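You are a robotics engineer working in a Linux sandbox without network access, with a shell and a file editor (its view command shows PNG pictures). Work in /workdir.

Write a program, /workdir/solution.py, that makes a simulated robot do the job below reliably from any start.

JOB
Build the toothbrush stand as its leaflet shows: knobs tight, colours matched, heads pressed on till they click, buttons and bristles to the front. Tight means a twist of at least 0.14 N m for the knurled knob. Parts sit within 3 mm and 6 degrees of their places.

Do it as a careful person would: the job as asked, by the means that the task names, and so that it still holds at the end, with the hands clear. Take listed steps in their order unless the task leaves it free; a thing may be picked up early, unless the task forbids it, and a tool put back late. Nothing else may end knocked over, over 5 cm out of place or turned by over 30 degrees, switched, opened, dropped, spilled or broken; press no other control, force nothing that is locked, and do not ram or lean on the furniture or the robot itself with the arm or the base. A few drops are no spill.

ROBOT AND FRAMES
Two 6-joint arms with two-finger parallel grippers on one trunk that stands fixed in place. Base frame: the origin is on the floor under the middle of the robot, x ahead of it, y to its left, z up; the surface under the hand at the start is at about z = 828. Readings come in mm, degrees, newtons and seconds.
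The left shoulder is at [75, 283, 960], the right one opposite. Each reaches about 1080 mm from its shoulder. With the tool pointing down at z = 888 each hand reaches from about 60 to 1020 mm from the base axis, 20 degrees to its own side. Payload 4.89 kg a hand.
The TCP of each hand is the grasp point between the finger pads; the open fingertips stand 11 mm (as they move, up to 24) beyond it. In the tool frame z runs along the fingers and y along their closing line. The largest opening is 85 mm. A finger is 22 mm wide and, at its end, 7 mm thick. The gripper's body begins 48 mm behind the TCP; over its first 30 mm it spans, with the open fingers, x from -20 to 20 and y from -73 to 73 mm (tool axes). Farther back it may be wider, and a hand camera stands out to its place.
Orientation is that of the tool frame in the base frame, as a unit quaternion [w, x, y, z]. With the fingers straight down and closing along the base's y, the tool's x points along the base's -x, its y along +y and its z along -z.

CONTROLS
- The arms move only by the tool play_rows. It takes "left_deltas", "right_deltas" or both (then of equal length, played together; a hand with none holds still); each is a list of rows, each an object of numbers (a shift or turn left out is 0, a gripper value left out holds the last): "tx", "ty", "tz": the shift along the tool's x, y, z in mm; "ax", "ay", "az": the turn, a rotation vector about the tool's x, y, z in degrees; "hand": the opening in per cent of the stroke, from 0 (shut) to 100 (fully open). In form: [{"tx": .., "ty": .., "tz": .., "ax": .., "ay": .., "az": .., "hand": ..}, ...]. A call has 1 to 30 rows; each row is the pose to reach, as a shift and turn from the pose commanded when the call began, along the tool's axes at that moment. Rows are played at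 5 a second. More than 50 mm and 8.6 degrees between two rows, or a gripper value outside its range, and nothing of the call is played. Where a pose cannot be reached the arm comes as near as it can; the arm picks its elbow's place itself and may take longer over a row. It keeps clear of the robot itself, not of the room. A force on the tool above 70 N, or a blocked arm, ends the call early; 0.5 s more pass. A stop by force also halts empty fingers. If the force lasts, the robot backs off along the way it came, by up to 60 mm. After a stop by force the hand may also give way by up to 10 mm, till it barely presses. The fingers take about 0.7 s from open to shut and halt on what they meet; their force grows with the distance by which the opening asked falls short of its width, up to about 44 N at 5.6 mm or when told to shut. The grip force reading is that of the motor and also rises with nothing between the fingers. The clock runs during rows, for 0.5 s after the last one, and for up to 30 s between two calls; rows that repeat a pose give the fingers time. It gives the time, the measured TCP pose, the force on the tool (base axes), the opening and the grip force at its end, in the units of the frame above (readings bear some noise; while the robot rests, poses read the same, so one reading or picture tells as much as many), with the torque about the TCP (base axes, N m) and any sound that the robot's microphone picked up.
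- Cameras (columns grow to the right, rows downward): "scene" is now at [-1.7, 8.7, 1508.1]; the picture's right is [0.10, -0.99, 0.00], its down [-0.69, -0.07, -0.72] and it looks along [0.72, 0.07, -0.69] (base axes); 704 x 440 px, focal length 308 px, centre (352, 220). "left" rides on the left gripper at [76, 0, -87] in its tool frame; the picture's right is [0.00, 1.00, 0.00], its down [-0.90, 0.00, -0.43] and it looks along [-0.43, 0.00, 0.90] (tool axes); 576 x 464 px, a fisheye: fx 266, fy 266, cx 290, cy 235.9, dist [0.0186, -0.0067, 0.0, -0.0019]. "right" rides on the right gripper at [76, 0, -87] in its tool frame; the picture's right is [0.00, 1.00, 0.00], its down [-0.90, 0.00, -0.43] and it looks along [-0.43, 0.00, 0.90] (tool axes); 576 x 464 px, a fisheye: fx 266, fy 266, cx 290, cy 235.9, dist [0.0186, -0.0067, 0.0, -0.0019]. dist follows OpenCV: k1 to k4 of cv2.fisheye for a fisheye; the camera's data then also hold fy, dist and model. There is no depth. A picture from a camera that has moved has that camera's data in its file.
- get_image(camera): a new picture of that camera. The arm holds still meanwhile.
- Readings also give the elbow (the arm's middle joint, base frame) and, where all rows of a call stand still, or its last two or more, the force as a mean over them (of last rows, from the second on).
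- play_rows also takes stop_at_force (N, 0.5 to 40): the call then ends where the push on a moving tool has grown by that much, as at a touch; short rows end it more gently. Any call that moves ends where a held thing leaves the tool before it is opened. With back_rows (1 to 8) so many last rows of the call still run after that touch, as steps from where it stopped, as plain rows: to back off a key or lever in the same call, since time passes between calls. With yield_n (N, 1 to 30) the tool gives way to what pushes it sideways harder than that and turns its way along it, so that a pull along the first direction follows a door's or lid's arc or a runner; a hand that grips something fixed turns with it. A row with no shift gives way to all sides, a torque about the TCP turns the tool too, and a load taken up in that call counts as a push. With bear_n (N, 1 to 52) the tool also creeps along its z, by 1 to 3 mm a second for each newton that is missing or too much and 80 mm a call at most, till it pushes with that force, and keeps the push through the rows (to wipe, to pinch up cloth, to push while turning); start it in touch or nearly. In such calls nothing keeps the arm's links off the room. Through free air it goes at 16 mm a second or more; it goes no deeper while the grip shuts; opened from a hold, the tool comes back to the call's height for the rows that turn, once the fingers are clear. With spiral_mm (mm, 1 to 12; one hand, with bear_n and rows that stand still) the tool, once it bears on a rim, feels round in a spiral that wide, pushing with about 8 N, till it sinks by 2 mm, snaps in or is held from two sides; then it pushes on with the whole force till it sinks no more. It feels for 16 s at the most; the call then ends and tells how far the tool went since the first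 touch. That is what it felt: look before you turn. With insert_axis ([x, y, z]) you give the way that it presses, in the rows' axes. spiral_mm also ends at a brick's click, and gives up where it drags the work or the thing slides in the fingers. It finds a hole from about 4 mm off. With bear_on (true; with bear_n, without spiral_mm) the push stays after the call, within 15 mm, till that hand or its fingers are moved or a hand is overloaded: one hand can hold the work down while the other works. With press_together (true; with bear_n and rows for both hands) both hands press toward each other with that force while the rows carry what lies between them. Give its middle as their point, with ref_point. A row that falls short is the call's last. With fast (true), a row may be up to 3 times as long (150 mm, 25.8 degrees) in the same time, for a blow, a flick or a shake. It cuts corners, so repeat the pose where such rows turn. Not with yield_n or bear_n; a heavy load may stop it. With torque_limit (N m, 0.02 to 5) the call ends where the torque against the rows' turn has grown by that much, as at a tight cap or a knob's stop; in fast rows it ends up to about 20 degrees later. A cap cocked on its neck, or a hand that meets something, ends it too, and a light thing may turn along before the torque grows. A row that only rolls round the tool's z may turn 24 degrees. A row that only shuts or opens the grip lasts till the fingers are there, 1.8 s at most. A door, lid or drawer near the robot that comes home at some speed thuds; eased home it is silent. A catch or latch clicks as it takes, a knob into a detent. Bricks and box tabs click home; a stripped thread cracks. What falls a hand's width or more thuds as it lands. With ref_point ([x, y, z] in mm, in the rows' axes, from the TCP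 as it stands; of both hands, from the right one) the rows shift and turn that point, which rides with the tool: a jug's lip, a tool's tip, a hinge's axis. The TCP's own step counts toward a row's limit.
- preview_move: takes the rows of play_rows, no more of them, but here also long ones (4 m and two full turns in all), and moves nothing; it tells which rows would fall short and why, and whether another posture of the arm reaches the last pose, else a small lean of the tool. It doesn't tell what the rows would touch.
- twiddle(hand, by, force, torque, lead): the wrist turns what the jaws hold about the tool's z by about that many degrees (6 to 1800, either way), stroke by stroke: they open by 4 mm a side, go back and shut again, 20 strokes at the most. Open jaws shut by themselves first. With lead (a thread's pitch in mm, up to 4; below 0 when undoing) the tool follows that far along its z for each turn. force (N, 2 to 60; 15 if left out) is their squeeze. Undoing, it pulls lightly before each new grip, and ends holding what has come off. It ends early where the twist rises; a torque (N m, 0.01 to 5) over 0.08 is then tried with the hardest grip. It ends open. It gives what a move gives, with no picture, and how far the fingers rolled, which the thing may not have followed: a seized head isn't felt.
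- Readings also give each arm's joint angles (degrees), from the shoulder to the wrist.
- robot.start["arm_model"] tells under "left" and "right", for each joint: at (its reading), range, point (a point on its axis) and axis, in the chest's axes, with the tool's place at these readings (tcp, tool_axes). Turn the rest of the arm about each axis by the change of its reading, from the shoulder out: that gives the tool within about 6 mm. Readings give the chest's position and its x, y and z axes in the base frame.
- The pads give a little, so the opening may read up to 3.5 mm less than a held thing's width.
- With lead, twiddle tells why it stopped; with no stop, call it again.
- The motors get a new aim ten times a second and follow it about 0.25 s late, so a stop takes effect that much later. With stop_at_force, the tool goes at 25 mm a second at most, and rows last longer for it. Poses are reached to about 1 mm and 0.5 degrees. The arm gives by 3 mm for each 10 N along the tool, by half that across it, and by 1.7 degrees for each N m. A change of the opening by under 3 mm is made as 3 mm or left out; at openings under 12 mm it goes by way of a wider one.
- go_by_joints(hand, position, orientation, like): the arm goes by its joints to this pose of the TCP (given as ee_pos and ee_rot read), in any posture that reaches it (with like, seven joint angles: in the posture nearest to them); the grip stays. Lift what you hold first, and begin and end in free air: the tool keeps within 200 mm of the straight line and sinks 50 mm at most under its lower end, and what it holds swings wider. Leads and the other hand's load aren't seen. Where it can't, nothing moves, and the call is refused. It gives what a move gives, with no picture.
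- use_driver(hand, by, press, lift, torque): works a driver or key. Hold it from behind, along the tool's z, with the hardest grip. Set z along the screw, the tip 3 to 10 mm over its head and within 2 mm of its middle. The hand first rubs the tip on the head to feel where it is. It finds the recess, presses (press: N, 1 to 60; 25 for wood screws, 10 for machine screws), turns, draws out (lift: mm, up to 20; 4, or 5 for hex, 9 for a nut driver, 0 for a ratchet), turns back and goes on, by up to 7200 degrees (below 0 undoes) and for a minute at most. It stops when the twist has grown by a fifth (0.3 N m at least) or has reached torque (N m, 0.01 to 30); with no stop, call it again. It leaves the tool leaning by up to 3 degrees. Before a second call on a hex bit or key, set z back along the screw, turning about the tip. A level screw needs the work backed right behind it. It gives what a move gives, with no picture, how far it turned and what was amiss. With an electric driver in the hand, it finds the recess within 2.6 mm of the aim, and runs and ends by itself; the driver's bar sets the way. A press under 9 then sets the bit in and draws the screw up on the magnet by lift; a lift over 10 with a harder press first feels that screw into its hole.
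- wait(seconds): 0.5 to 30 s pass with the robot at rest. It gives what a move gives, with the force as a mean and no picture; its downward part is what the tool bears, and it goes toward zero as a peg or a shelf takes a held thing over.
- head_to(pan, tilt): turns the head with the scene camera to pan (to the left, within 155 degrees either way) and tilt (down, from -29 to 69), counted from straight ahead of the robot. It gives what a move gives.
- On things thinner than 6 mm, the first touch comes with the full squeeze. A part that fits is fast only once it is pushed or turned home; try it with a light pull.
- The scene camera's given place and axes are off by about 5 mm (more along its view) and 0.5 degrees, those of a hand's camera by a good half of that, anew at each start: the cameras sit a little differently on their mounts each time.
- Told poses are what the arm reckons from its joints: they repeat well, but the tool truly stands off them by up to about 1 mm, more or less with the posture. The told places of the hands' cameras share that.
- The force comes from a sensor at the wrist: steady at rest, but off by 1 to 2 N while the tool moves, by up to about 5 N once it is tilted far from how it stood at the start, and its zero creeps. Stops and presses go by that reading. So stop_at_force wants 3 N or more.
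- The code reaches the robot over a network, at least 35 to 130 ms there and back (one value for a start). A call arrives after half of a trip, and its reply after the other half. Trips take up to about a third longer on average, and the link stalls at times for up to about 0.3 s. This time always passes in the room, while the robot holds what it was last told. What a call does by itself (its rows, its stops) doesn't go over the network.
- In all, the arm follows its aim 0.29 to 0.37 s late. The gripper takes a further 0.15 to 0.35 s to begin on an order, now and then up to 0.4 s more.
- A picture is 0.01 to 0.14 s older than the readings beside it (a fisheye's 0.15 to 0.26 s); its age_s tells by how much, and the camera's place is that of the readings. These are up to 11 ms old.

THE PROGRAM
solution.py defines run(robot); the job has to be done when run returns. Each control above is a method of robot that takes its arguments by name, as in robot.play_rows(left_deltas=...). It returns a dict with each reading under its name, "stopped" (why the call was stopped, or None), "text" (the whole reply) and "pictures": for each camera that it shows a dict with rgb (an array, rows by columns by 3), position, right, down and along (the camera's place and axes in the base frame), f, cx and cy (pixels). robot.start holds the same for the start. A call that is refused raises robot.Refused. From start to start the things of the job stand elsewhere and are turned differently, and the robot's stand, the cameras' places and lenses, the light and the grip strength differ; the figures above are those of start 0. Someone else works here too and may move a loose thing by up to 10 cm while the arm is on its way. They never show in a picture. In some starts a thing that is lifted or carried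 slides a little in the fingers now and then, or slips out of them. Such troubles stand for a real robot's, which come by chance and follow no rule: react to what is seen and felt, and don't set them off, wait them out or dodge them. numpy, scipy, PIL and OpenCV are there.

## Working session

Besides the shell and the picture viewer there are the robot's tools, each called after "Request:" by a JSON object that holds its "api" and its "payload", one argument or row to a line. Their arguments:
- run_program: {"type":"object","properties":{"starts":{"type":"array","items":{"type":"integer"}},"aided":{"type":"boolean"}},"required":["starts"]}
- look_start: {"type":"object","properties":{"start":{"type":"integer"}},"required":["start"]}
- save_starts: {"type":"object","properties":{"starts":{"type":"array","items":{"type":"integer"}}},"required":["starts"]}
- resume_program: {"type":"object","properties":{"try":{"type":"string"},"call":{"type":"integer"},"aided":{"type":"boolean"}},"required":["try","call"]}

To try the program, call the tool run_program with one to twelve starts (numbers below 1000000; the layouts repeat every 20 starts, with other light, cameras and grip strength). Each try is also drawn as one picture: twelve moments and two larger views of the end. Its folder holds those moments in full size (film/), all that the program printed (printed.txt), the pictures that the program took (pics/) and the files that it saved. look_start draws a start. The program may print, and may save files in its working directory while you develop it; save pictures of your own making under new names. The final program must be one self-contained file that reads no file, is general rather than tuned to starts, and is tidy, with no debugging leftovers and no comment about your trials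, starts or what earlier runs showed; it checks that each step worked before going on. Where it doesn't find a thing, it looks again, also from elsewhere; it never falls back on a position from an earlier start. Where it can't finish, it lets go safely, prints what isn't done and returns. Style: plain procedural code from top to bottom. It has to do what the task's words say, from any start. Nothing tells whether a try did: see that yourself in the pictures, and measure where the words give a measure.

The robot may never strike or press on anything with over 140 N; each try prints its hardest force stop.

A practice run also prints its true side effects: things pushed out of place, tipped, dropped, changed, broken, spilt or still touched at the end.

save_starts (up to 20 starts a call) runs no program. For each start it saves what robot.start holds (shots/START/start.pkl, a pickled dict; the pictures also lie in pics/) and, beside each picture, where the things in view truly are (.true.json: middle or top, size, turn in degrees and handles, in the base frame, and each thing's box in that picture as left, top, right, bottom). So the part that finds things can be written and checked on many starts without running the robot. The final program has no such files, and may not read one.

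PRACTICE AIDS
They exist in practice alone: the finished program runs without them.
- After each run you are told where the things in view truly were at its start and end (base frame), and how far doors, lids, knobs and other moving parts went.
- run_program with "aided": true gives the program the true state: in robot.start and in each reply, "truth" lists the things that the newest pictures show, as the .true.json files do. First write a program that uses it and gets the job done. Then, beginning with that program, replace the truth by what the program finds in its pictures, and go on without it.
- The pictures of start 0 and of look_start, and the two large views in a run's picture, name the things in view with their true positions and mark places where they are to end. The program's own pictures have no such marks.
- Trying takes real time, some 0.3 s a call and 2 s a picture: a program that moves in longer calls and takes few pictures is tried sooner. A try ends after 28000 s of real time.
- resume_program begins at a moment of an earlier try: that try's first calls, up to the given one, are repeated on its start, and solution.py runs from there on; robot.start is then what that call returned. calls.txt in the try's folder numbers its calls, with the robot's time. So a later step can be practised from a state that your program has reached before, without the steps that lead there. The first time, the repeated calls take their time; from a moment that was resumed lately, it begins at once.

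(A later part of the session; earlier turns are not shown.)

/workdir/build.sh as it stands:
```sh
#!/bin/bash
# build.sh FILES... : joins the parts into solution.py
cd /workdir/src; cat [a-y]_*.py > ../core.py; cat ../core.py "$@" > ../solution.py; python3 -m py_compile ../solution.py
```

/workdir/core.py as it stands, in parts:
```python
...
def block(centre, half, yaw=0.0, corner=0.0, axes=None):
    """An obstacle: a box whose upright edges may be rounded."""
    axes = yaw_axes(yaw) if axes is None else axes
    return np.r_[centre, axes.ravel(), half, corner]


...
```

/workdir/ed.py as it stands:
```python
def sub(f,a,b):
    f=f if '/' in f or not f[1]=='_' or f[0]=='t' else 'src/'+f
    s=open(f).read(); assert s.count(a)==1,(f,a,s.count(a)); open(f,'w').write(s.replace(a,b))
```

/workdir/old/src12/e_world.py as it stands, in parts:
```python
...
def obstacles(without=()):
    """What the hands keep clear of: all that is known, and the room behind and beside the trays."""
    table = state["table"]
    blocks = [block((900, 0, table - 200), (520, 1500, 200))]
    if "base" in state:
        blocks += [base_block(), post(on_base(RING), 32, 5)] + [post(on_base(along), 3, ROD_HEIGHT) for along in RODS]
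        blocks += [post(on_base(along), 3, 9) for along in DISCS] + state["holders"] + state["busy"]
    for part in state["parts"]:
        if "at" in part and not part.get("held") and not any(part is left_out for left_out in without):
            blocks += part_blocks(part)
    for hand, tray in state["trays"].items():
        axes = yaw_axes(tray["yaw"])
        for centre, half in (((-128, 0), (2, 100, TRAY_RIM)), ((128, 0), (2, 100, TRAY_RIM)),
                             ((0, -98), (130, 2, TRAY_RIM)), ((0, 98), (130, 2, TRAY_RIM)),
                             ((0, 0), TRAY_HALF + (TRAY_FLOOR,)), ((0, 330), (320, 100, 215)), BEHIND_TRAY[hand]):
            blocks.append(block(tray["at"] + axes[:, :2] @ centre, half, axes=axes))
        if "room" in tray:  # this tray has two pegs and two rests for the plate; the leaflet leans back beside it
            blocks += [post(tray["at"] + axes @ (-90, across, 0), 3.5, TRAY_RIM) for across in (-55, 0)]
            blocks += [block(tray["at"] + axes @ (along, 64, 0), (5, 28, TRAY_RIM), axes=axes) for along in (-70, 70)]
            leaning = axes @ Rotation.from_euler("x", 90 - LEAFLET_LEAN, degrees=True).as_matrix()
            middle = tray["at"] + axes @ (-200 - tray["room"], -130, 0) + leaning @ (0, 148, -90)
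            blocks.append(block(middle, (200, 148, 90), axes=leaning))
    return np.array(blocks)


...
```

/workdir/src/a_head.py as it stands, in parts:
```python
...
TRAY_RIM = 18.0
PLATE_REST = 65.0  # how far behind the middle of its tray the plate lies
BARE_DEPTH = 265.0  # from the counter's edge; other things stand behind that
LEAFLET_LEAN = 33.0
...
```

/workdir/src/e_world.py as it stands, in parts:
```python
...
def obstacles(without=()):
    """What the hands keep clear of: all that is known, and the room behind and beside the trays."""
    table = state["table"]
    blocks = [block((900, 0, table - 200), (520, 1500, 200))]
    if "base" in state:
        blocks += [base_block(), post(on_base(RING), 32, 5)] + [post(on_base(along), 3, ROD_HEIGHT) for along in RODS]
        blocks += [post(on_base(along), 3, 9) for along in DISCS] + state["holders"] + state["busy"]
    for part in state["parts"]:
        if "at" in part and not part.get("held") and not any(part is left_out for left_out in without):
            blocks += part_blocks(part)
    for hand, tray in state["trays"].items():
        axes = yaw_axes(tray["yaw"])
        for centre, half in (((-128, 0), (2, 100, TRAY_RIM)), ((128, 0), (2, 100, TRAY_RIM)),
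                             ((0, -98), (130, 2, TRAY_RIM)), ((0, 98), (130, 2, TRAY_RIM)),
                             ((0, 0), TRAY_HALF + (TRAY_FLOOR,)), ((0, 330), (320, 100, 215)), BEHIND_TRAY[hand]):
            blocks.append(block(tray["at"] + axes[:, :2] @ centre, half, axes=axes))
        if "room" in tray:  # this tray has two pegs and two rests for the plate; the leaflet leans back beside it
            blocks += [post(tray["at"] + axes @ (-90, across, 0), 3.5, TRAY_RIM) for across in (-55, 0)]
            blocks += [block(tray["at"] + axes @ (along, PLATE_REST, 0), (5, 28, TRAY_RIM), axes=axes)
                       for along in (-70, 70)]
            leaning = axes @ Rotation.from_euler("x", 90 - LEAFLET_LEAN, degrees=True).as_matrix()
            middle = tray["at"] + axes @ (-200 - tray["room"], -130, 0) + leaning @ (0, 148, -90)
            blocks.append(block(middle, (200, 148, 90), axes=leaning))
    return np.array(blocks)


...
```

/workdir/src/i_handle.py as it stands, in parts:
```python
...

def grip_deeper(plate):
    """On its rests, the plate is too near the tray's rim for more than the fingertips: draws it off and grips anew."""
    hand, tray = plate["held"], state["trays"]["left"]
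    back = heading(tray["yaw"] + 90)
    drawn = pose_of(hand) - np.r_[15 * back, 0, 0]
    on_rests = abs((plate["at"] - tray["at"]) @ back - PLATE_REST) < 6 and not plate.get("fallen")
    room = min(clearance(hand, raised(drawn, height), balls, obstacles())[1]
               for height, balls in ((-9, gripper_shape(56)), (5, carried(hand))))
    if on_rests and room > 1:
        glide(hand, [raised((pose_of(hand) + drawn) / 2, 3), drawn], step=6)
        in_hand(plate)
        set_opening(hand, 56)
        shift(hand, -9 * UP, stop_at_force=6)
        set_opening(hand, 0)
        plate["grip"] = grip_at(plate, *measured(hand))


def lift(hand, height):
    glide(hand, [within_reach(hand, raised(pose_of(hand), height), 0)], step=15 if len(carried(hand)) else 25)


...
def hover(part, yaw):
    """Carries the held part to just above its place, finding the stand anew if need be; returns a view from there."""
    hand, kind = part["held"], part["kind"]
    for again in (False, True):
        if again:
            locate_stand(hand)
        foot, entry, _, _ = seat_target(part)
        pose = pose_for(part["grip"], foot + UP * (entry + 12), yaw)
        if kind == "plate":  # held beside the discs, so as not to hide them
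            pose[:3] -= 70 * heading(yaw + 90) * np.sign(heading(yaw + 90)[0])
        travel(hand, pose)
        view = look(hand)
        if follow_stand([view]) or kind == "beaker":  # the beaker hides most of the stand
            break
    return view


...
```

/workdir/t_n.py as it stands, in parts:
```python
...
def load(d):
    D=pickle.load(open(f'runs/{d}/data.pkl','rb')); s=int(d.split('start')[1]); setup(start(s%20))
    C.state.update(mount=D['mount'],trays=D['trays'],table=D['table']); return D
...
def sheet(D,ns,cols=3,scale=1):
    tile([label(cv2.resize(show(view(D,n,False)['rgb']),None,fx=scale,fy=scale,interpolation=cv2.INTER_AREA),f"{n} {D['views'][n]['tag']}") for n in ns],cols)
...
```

```bash
cd /workdir && python3 - <<'EOF'
from ed import sub
import re
s=open('src/i_handle.py').read()
a=s.index('def grip_deeper'); b=s.index('def lift(hand')
open('src/i_handle.py','w').write(s[:a]+s[b:])
sub('i_handle.py','''        if kind == "plate":
            grip_deeper(part)
''','')
sub('a_head.py','''PLATE_REST = 65.0  # how far behind the middle of its tray the plate lies
''','')
sub('e_world.py','''            blocks += [block(tray["at"] + axes @ (along, PLATE_REST, 0), (5, 28, TRAY_RIM), axes=axes)
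                       for along in (-70, 70)]''','''            blocks += [block(tray["at"] + axes @ (along, 64, 0), (5, 28, TRAY_RIM), axes=axes) for along in (-70, 70)]''')
EOF
sed -i "/^hook('grip_deeper'/d" src/dev.txt; diff -r old/src12 src; ./build.sh z_none.py; cat > t_z4.py <<'EOF'
from t_n import *
D=load('030_start148'); sheet(D,range(8),4,0.65)
EOF
python3 t_z4.py
```

```text
diff -r old/src12/d_see.py src/d_see.py
262c262
<             if whole:
---
>             if whole:  # both edges of the light ring above its foot
263a264
>                 strands.append(arc(*seen, 5.5, 13.6, True, 1) + ("dark", None))
diff -r old/src12/i_handle.py src/i_handle.py
6c6
<                               for angle in (0, 180, 60, -120, -60, 120)]
---
>                               for angle in (180, 0, 60, -120, -60, 120)]
220c220
<         if 2 < short < entry - 12:  # well in, but rubbing: give way sideways and push harder
---
>         if 2 < short < entry - 10:  # well in, but rubbing: give way sideways and push harder
```

View /workdir/v/a.png

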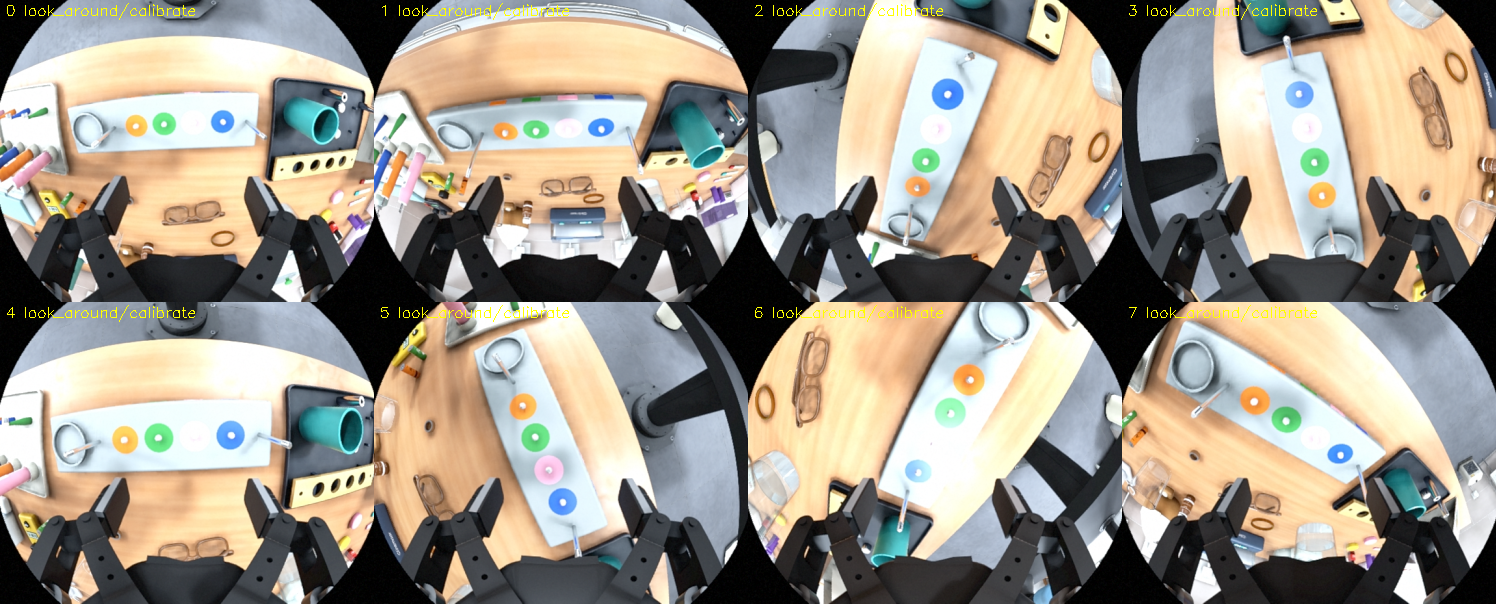

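Request:
{"api": "save_starts", "payload": {
  "starts": [148,200,201,202,203,204,205,206,207,208,209,210,211,212,213,214,215,216,217,218]
}}

```text
shots/148: start.pkl, pics/000_scene.true.json, pics/000_right.true.json, pics/000_left.true.json
shots/200: start.pkl, pics/000_scene.true.json, pics/000_right.true.json, pics/000_left.true.json
shots/201: start.pkl, pics/000_scene.true.json, pics/000_right.true.json, pics/000_left.true.json
shots/202: start.pkl, pics/000_scene.true.json, pics/000_right.true.json, pics/000_left.true.json
shots/203: start.pkl, pics/000_scene.true.json, pics/000_right.true.json, pics/000_left.true.json
shots/204: start.pkl, pics/000_scene.true.json, pics/000_right.true.json, pics/000_left.true.json
shots/205: start.pkl, pics/000_scene.true.json, pics/000_right.true.json, pics/000_left.true.json
shots/206: start.pkl, pics/000_scene.true.json, pics/000_right.true.json, pics/000_left.true.json
shots/207: start.pkl, pics/000_scene.true.json, pics/000_right.true.json, pics/000_left.true.json
shots/208: start.pkl, pics/000_scene.true.json, pics/000_right.true.json, pics/000_left.true.json
shots/209: start.pkl, pics/000_scene.true.json, pics/000_right.true.json, pics/000_left.true.json
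shots/210: start.pkl, pics/000_scene.true.json, pics/000_right.true.json, pics/000_left.true.json
shots/211: start.pkl, pics/000_scene.true.json, pics/000_right.true.json, pics/000_left.true.json
shots/212: start.pkl, pics/000_scene.true.json, pics/000_right.true.json, pics/000_left.true.json
shots/213: start.pkl, pics/000_scene.true.json, pics/000_right.true.json, pics/000_left.true.json
shots/214: start.pkl, pics/000_scene.true.json, pics/000_right.true.json, pics/000_left.true.json
shots/215: start.pkl, pics/000_scene.true.json, pics/000_right.true.json, pics/000_left.true.json
shots/216: start.pkl, pics/000_scene.true.json, pics/000_right.true.json, pics/000_left.true.json
shots/217: start.pkl, pics/000_scene.true.json, pics/000_right.true.json, pics/000_left.true.json
shots/218: start.pkl, pics/000_scene.true.json, pics/000_right.true.json, pics/000_left.true.json
```

```bash
cd /workdir; for s in 151 154; do echo "=== $s"; awk '/INSTALL spacer/{f=1} /INSTALL plate/{exit} f' runs/030_start$s/out.txt | grep -v "poise" | cut -c1-150 | head -48; done
```

```text
=== 151
  81.4 INSTALL spacer -106.0 cpu 6
  81.4  plan ('left', [729.0, 406.0, 879.0, 30.0, -10.0], 30, [780.0, 111.0, 851.0], 0)
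  85.6  find spacer True [730.1, 405.8, 832.2] err [0.1, -0.2, 0.7] yaw -103.0 lean 0.0/0 0.94(45) 0.21(8) v24
  85.6  find beaker False [726.3, 231.8, 832.2] err [0.3, -0.2, 0.7] yaw 4.0 lean 0.0/0  v24
  90.4  took True [729.7, 405.4, 879.5, 30.1, -9.9] F=[-0.5, 0.0, 0.4] op=16.0
  99.2  stand True [776.3, 5.3, 850.7] -91.63 1.00(192)
  99.2  grip [7.3, 0.0, 46.0] err [0.5, 0.3, 1.0] yaw -103.1 lean 0.5/0 0.80(35) 0.74(31) 0.28(11) 0.26(10) 0.84(37) v25
 104.8  down 4 N left 2.9 [779.0, 110.9, 897.2, 30.0, -9.9] F=[0.2, 0.4, 0.2] op=16.0
 108.2  inspect spacer True True [-0.1, 0.0, 0.0] err [0.2, -0.8, 1.2] yaw -104.6 lean 0.0/0 z 0.1 0.77(37) v26
 108.2 INSTALL spacer 106.0 cpu 8
 108.2  plan ('left', [680.0, 395.0, 879.0, -0.0, -10.0], 0, [773.0, -101.0, 851.0], 0)
 111.6  find spacer True [679.8, 395.0, 832.2] err [-0.2, 0.0, 0.7] yaw -4.0 lean 0.0/0 0.96(46) 0.29(14) v27
 111.6  find beaker True [726.2, 231.7, 832.2] err [0.2, -0.3, 0.7] yaw 4.0 lean 0.0/0 0.80(74) v27
 116.2  took True [679.0, 394.2, 879.4, 0.0, -9.8] F=[-0.8, 0.8, 0.6] op=14.8
 153.9  stand True [776.5, 4.9, 850.7] -91.66 1.00(192)
 153.9  grip [6.8, 0.1, 45.5] err [-1.0, -0.2, 1.6] yaw -1.0 lean 0.0/0 0.89(34) 0.31(11) 0.28(10) 0.08(3) 0.95(36) v28
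 158.7  down 4 N left 25.6 [772.3, -101.3, 919.3, -0.0, -9.8] F=[-0.8, 0.3, 1.2] op=14.8
 161.0  down 9 N left 25.6 [772.2, -101.3, 919.3, -0.0, -9.9] F=[-0.4, 0.2, 1.2] op=14.8
 163.1  stand True [776.8, 5.2, 850.7] -91.65 1.00(192)
 163.1  grip [7.1, 1.1, 47.0] err [-0.1, 1.0, 21.5] yaw 0.0 lean 0.0/0 0.20(8) 0.11(4) 0.25(9) 0.28(10) 0.28(11) v29
 167.7  down 4 N left 23.9 [772.6, -101.6, 919.1, 0.0, -9.9] F=[-0.1, 0.5, 1.5] op=14.8
 170.0  down 9 N left 23.9 [772.4, -101.6, 919.1, -0.0, -9.9] F=[-0.1, 0.0, 1.5] op=14.8
 177.9  down 4 N left 70.1 [770.9, -102.0, 965.3, 0.2, -10.4] F=[2.8, 3.1, -1.6] op=14.8
 183.4  down 4 N left 78.3 [775.4, -102.0, 973.5, -0.2, -9.1] F=[-3.0, 1.5, -0.4] op=14.8
 189.7  down 4 N left 57.6 [772.7, -100.5, 952.8, -0.2, -10.3] F=[-0.5, 0.0, 0.6] op=14.8
 193.4  down 9 N left 23.8 [771.9, -100.6, 919.0, -0.3, -10.6] F=[-0.2, -0.1, 0.5] op=14.8
 201.2  down 4 N left 73.0 [771.6, -103.8, 968.2, -0.1, -10.1] F=[-0.7, 1.2, -0.5] op=14.8
 205.8  down 4 N left 73.2 [773.6, -103.5, 968.4, -0.1, -9.5] F=[-2.7, 4.0, -0.7] op=14.8
 212.3  down 4 N left 77.2 [771.6, -99.9, 972.4, 0.3, -9.9] F=[0.4, -2.8, -1.0] op=14.8
 219.1  down 4 N left 75.7 [769.9, -103.6, 970.9, 0.3, -10.0] F=[0.5, 0.9, 0.1] op=14.8
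 223.5  down 4 N left 80.7 [775.6, -100.0, 975.9, -0.3, -9.4] F=[-3.1, -0.6, -0.7] op=14.8
 229.9  down 4 N left 57.4 [771.7, -99.5, 952.6, -0.1, -10.6] F=[-0.8, 0.0, -0.2] op=14.8
 233.6  down 9 N left 23.7 [771.1, -99.6, 918.9, -0.1, -10.7] F=[-0.6, 0.3, 0.6] op=14.8
 240.4  down 4 N left 72.4 [772.8, -106.1, 967.6, 0.2, -9.8] F=[-0.3, 1.2, -0.2] op=14.8
 245.9  down 4 N left 80.5 [776.1, -103.2, 975.7, 0.1, -9.4] F=[-3.1, -0.5, -0.4] op=14.8
 250.8  down 4 N left 67.7 [769.4, -100.7, 962.9, -0.0, -10.4] F=[-0.3, 0.2, -0.1] op=14.8
 251.9 PRINT Mishap: the spacer does not go into its place
 251.9 RECOVER [769.2, -100.9, 976.3, -0.1, -10.6] F=[-0.4, 0.6, -0.1] op=14.8
 262.0  down 4 N left 35.3 [681.3, 0.1, 897.0, -0.2, -9.6] F=[-0.1, 0.4, 1.2] op=14.8
 267.1  stand True [774.5, 3.9, 850.7] -92.21 1.00(192) 1.00(192)
 276.9  find spacer True [681.0, -1.5, 828.2] err [-0.0, -0.5, 0.7] yaw 0.8 lean 0.0/0 0.74(107) 0.78(113) 0.62(90) 0.25(36) 0.26(37) 0.25(27) v33
 297.5  find spacer True [681.1, -1.3, 828.2] err [0.1, -0.3, 0.7] yaw 0.8 lean 0.0/0 0.84(202) 0.30(73) v38
 297.5  examined True err [0.1, -0.3, 0.7] yaw 0.8 lean 0.0/0 [-0.0, -0.0, 1.0]
 297.5  plan ('left', [680.0, -1.0, 875.0, -0.0, -10.0], 0, [770.0, -102.0, 851.0], 0)
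 307.3  took True [680.5, -0.4, 874.9, 0.2, -9.9] F=[-0.4, 0.7, 0.5] op=14.8
 314.1  stand True [774.7, 4.0, 850.7] -92.21 1.00(192)
 314.1  grip [7.3, 0.3, 45.8] err [0.6, 0.2, 0.2] yaw 0.4 lean 0.1/0 0.92(36) 0.85(33) 0.28(11) 0.14(5) 0.97(38) v39
 319.6  down 4 N left 2.8 [769.8, -101.8, 896.9, -0.2, -9.9] F=[-0.1, 0.2, 0.8] op=14.8
=== 154
  81.9 INSTALL spacer -106.0 cpu 7
  81.9  plan ('left', [621.0, 438.0, 878.0, 0.0, 0.0], 0, [693.0, 169.0, 850.0], 0)
  85.6  find spacer True [620.7, 437.8, 831.4] err [-0.3, -1.2, -0.1] yaw -78.0 lean 0.0/0 0.94(45) v24
  85.6  find beaker True [646.6, 291.1, 831.4] err [0.6, -2.9, -0.1] yaw 2.0 lean 0.0/0 0.62(57) v24
  90.5  took True [620.5, 437.3, 878.8, -0.1, -0.1] F=[0.2, 0.5, 0.9] op=15.7
  99.6  stand True [673.4, 64.8, 849.9] -100.64 1.00(192)
  99.6  grip [-0.0, -0.6, 46.7] err [-0.5, -1.3, 0.2] yaw -80.0 lean 0.2/0 0.90(36) 0.83(35) 0.39(15) 0.27(10) 0.98(40) v25
 107.5  down 4 N left 3.7 [692.8, 169.2, 897.4, 0.3, -0.1] F=[-0.2, 1.3, 0.8] op=15.7
 110.9  inspect spacer True True [-0.5, 0.0, 0.0] err [-0.5, -0.9, 0.4] yaw -94.6 lean 0.0/0 z -0.6 0.60(29) v26
 110.9 INSTALL spacer 106.0 cpu 8
 110.9  plan ('left', [588.0, 277.0, 878.0, 15.0, 0.0], 15, [654.0, -39.0, 850.0], 0)
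 113.7  find spacer True [587.6, 277.0, 831.4] err [-0.4, -1.0, -0.1] yaw 67.0 lean 0.0/0 0.94(45) 0.29(14) v27
 113.7  find beaker True [647.5, 293.4, 831.4] err [1.5, -0.6, -0.1] yaw 2.0 lean 0.0/0 0.92(59) v27
 118.7  took True [587.6, 276.7, 878.5, 15.1, 0.3] F=[0.5, 0.0, 0.7] op=15.0
 127.5  stand True [673.7, 65.1, 849.9] -100.62 1.00(192)
 127.5  grip [-0.2, -0.5, 46.4] err [0.3, -1.1, 0.0] yaw 68.0 lean 0.0/0 0.74(29) 0.69(27) 0.26(10) 0.29(11) 0.90(35) v28
 131.6     > play_rows ['stopped in row 11 (left hand): the held thing left the tool; the commanded pose is now the measured one']
 131.6  down 4 N left 38.4 [654.2, -38.5, 931.7, 15.1, 0.2] F=[-0.1, 0.3, 0.8] op=5.6
 133.9  down 9 N left 38.4 [654.2, -38.5, 931.7, 15.1, 0.4] F=[0.1, -0.1, 0.7] op=5.6
 135.8  stand True [676.7, 65.8, 849.9] -99.42 0.43(83)
 135.8  grip [-0.2, -0.5, 46.4] err [6.0, 5.0, 35.6] yaw 77.0 lean 0.2/12 0.25(4) 0.12(2) 0.24(4) 0.17(3) 0.00(0) v29
 140.2  down 4 N left 59.7 [658.6, -38.8, 953.0, 15.2, 0.3] F=[0.2, 0.6, -9.4] op=5.9
 143.3  down 9 N left 40.8 [658.6, -39.2, 934.1, 14.8, -0.0] F=[-0.7, -0.1, -7.7] op=5.6
 148.2  down 4 N left 64.9 [657.6, -38.7, 958.2, 15.2, -0.0] F=[0.3, 0.7, -9.6] op=5.9
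 151.6  down 9 N left 40.5 [657.0, -39.5, 933.8, 15.2, -0.2] F=[-0.6, -0.2, -7.1] op=5.6
 156.4  down 4 N left 63.2 [660.3, -37.4, 956.5, 14.9, -0.2] F=[0.3, 1.2, -9.3] op=5.9
 159.6  down 9 N left 41.2 [659.8, -38.4, 934.5, 14.9, 0.2] F=[-0.1, -0.3, -6.9] op=5.6
 164.4  down 4 N left 62.7 [659.7, -36.3, 956.0, 15.1, -0.1] F=[0.7, 1.7, -9.7] op=5.6
 167.5  down 9 N left 42.4 [659.3, -36.8, 935.7, 15.1, -0.3] F=[-0.2, -0.3, -7.3] op=5.6
 172.2  down 4 N left 65.4 [659.0, -40.1, 958.7, 15.1, 0.2] F=[0.6, 0.9, -8.9] op=5.6
 175.4  down 9 N left 43.0 [658.7, -40.7, 936.3, 14.8, 0.3] F=[0.2, -0.3, -6.9] op=5.6
 180.1  down 4 N left 66.7 [660.1, -39.0, 960.0, 15.1, -0.3] F=[0.7, 0.7, -9.0] op=5.6
 183.3  down 9 N left 43.5 [659.7, -40.0, 936.8, 15.1, -0.1] F=[-1.0, -1.7, -7.4] op=5.6
 188.0  down 4 N left 68.1 [658.3, -37.2, 961.4, 15.3, -0.1] F=[0.8, 0.5, -7.8] op=5.6
 191.8  down 4 N left 68.0 [657.0, -40.6, 961.3, 14.9, 0.3] F=[0.0, 1.0, -9.2] op=5.6
 195.6  down 4 N left 68.0 [661.1, -36.2, 961.3, 15.1, -0.0] F=[1.1, 1.1, -9.0] op=5.6
 199.1  down 4 N left 73.0 [659.0, -34.9, 966.3, 15.2, 0.3] F=[0.0, 1.3, -9.2] op=5.6
 202.8  down 4 N left 69.3 [660.2, -41.9, 962.6, 15.2, 0.5] F=[0.4, 1.3, -9.3] op=5.6
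 207.3  down 4 N left 77.2 [661.2, -39.3, 970.5, 14.8, 0.3] F=[0.3, 0.4, -9.0] op=5.6
 211.0  down 4 N left 71.3 [656.0, -37.7, 964.6, 14.9, 0.2] F=[0.9, 1.0, -9.2] op=5.6
 212.1 PRINT Mishap: the spacer does not go into its place
 212.1 RECOVER [656.3, -37.8, 975.0, 14.9, 0.4] F=[0.3, -0.1, -9.3] op=5.6
 219.8     > play_rows ['stops so far: 1, the hardest at 78 N', 'stopped in row 16 (left hand): the force on the tool passed its limit at 78 N (the re
 219.8   ! travel the left hand was stopped: stopped in row 16 (left hand): the force on the tool passed its limit at 78 N (the readings are from afte
 219.8 PRINT Mishap: the left hand was stopped: stopped in row 16 (left hand): the force on the tool passed its limit at 78 N (the readings are from a
 219.8 RECOVER [582.8, 24.8, 938.6, 14.5, -3.1] F=[3.2, -1.1, -5.5] op=5.6
 221.4     > wait ['stops so far: 1, the hardest at 78 N']
 222.7     > play_rows ['stops so far: 1, the hardest at 78 N']
```

```bash
cd /workdir && ls && wc -l src/*.py && cat build.sh && cat src/a_head.py
```

```text
__pycache__
build.sh
core.py
dev_cal.py
dev_col.py
dev_geo.py
dev_reach.py
dev_truth.py
dev_truth2.py
devlib.py
ed.py
explib.py
lint.py
mkdrop.py
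mkdrop2.py
old
pics
rec.sh
runs
shots
solution.py
src
start0
t_base.py
t_cal.py
t_cl.py
t_d.py
t_data.py
t_det.py
t_fall.py
t_fall2.py
t_fc.py
t_find.py
t_fit.py
t_fit2.py
t_gr.py
t_h.py
t_h2.py
t_h3.py
t_h4.py
t_h5.py
t_k.py
t_kn.py
t_lab.py
t_lab2.py
t_lab3.py
t_leaf.py
t_lp.py
t_ly.py
t_m.py
t_m2.py
t_m3.py
t_mock.py
t_n.py
t_plan.py
t_prof.py
t_rad.py
t_rand.py
t_reg.py
t_reg2.py
t_sh.py
t_sp.py
t_tray.py
t_way.py
t_wb.py
t_x.py
t_y.py
t_z.py
t_z2.py
t_z3.py
t_z4.py
v
   139 src/a_head.py
    94 src/b_arm.py
   172 src/c_move.py
   335 src/d_see.py
   140 src/e_world.py
   282 src/f_find.py
   158 src/g_survey.py
   187 src/h_plan.py
   493 src/i_handle.py
    59 src/j_main.py
    30 src/z_data.py
    40 src/z_drop.py
    27 src/z_jam.py
     1 src/z_none.py
   129 src/z_phys.py
  2286 total
#!/bin/bash
# build.sh FILES... : joins the parts into solution.py
cd /workdir/src; cat [a-y]_*.py > ../core.py; cat ../core.py "$@" > ../solution.py; python3 -m py_compile ../solution.py
"""Builds the toothbrush stand: spacers, rack plate, knobs, handles, heads, beaker.

Lengths are in mm, angles in degrees, forces in N. A pose is [x, y, z, yaw, tilt]: the tool
points down, is tilted about its closing line (towards its camera's side) and then yawed.
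"""
import itertools
import re

import cv2
import numpy as np
from scipy.ndimage import maximum_filter1d
from scipy.optimize import least_squares
from scipy.spatial.transform import Rotation

# The kit. Places on the base run along it from the middle of its four discs.
BASE_THICK = 22.5
DISCS = (-67.5, -22.5, 22.5, 67.5)
DISC_RADIUS = 18.5
RODS = (-106.0, 106.0)
ROD_HEIGHT = 74.5
RING = 159.0
PLATE_HOLE = 14.2
TRAY_FLOOR = 4.0
TRAY_HALF = (130.0, 100.0)
TRAY_RIM = 18.0
BARE_DEPTH = 265.0  # from the counter's edge; other things stand behind that
LEAFLET_LEAN = 33.0
LABEL_HALF_ANGLE = 20.0
BUTTON_AT, BUTTON_RADIUS = (0.0, -13.5, 92.0), 3.2
BRUSH_AT, BRUSH_SIZE = (0.0, 1.5, 61.0), (6.3, 12.5)
SIZE = {  # radius and height
    "spacer": (7.5, 55.0), "knob": (11.0, 18.0), "beaker": (28.0, 85.0),
    "handle": (13.0, 150.0), "head": (6.8, 68.0), "plate": (24.0, 8.0),
}
PROFILE = {  # heights and radii of the coloured bodies
    "handle": ((0, 13.0), (108, 13.0), (129, 9.6)),
    "head": ((0, 6.5), (14, 7.0), (30, 4.9), (42, 3.5), (50, 3.1)),
    "beaker": ((0, 28.0), (85, 28.0)),
}
SEAT = {  # how high a part's foot is set above the base, and how far above that it meets its rod, hole or ring
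    "spacer": (0.0, 74.5), "plate": (55.0, 19.5), "knob": (68.5, 6.0),
    "handle": (0.0, 63.0), "head": (143.0, 7.0), "beaker": (0.0, 5.0),
}
GRASP = {  # the height at which a part is taken, how far beyond the TCP that lies, and its width there
    "spacer": (42.0, 5.0, 16.0), "plate": (10.0, 12.5, 48.0), "knob": (12.0, 15.0, 22.0),
    "handle": (103.0, 5.0, 26.0), "head": (55.0, 1.0, 13.0), "beaker": (68.0, 5.0, 56.0),
}
FALLEN_GRASPS = {  # the heights at which a lying part may be taken, the best first
    "spacer": (42, 30, 52, 13, 3), "knob": (17, 9, 1), "handle": (103, 80, 55, 30, 8),
    "head": (19,), "beaker": (68, 45, 17, 82, 3),
}
TRAVEL = {"head": 13.0, "knob": 5.5}  # how much farther a seated part is pressed or screwed
HOLDERS = {"handle": (17.5, 22.0), "head": (2.5, 16.0)}  # radius and height of what holds them in their tray
COLOURS = ("blue", "pink", "green", "orange")
HUES = {  # middle hue, its tolerance, least saturation
    "blue": (225, 25, 0.40), "pink": (340, 24, 0.16), "green": (112, 40, 0.28),
    "orange": (20, 14, 0.70), "teal": (174, 18, 0.35), "bamboo": (42, 10, 0.33), "wood": (25, 10, 0.22),
    "brown": (35, 19, 0.33), "bristle": (200, 13, 0.35),
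}

# The robot.
UPPER_ARM, FOREARM, ARM_OFFSET, WRIST, TOOL = 425.0, 392.2, 134.0, 100.0, 242.0
STROKE = 85.0
CARRY_STEP = 20.0
CAMERA = np.array([76.0, 0.0, -87.0])
SIDE = {"left": 1, "right": -1}
UP = np.array([0.0, 0.0, 1.0])

state = {}


class Trouble(Exception):
    """A step did not work."""


# ---------------------------------------------------------------- geometry

def heading(angle):
    return np.array([np.cos(np.radians(angle)), np.sin(np.radians(angle)), 0.0])


def wrap(angle):
    return (angle + 180.0) % 360.0 - 180.0


def bearing(vector):
    return np.degrees(np.arctan2(vector[1], vector[0]))


def unit(vectors):
    return vectors / (np.linalg.norm(vectors, axis=-1, keepdims=True) + 1e-9)


def yaw_axes(yaw):
    return np.stack([heading(yaw), heading(yaw + 90), UP], 1)


def lying_axes(direction):
    return np.stack([heading(direction + 90), UP, heading(direction)], 1)


def tool_axes(pose):
    c, s = np.cos(np.radians(pose[4])), np.sin(np.radians(pose[4]))
    return yaw_axes(pose[3]) @ np.array([[-c, 0, -s], [0, 1, 0], [s, 0, -c]])


def make_pose(point, yaw, tilt=0.0):
    return np.array([point[0], point[1], point[2], yaw, tilt], float)


def raised(pose, height):
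    return pose + np.array([0, 0, height, 0, 0])


def upright(part):
    return part["axes"][2, 2] > 0.95


def middle_of(part):
    return part["at"] + part["axes"][:, 2] * SIZE[part["kind"]][1] / 2


def turn_over(part):
    part.update(at=2 * middle_of(part) - part["at"], axes=part["axes"] * (1, -1, -1))


def yaw_of(part):
    return bearing(part["axes"][:, 0])


def name_of(part):
    return " ".join(filter(None, (part.get("colour"), part["kind"])))


def on_base(along, height=0.0, across=0.0):
    """A point given in the frame of the stand's base; across is positive towards its back."""
    base = state["base"]
    return base["at"] + yaw_axes(base["yaw"]) @ np.array([along, across, height])
```

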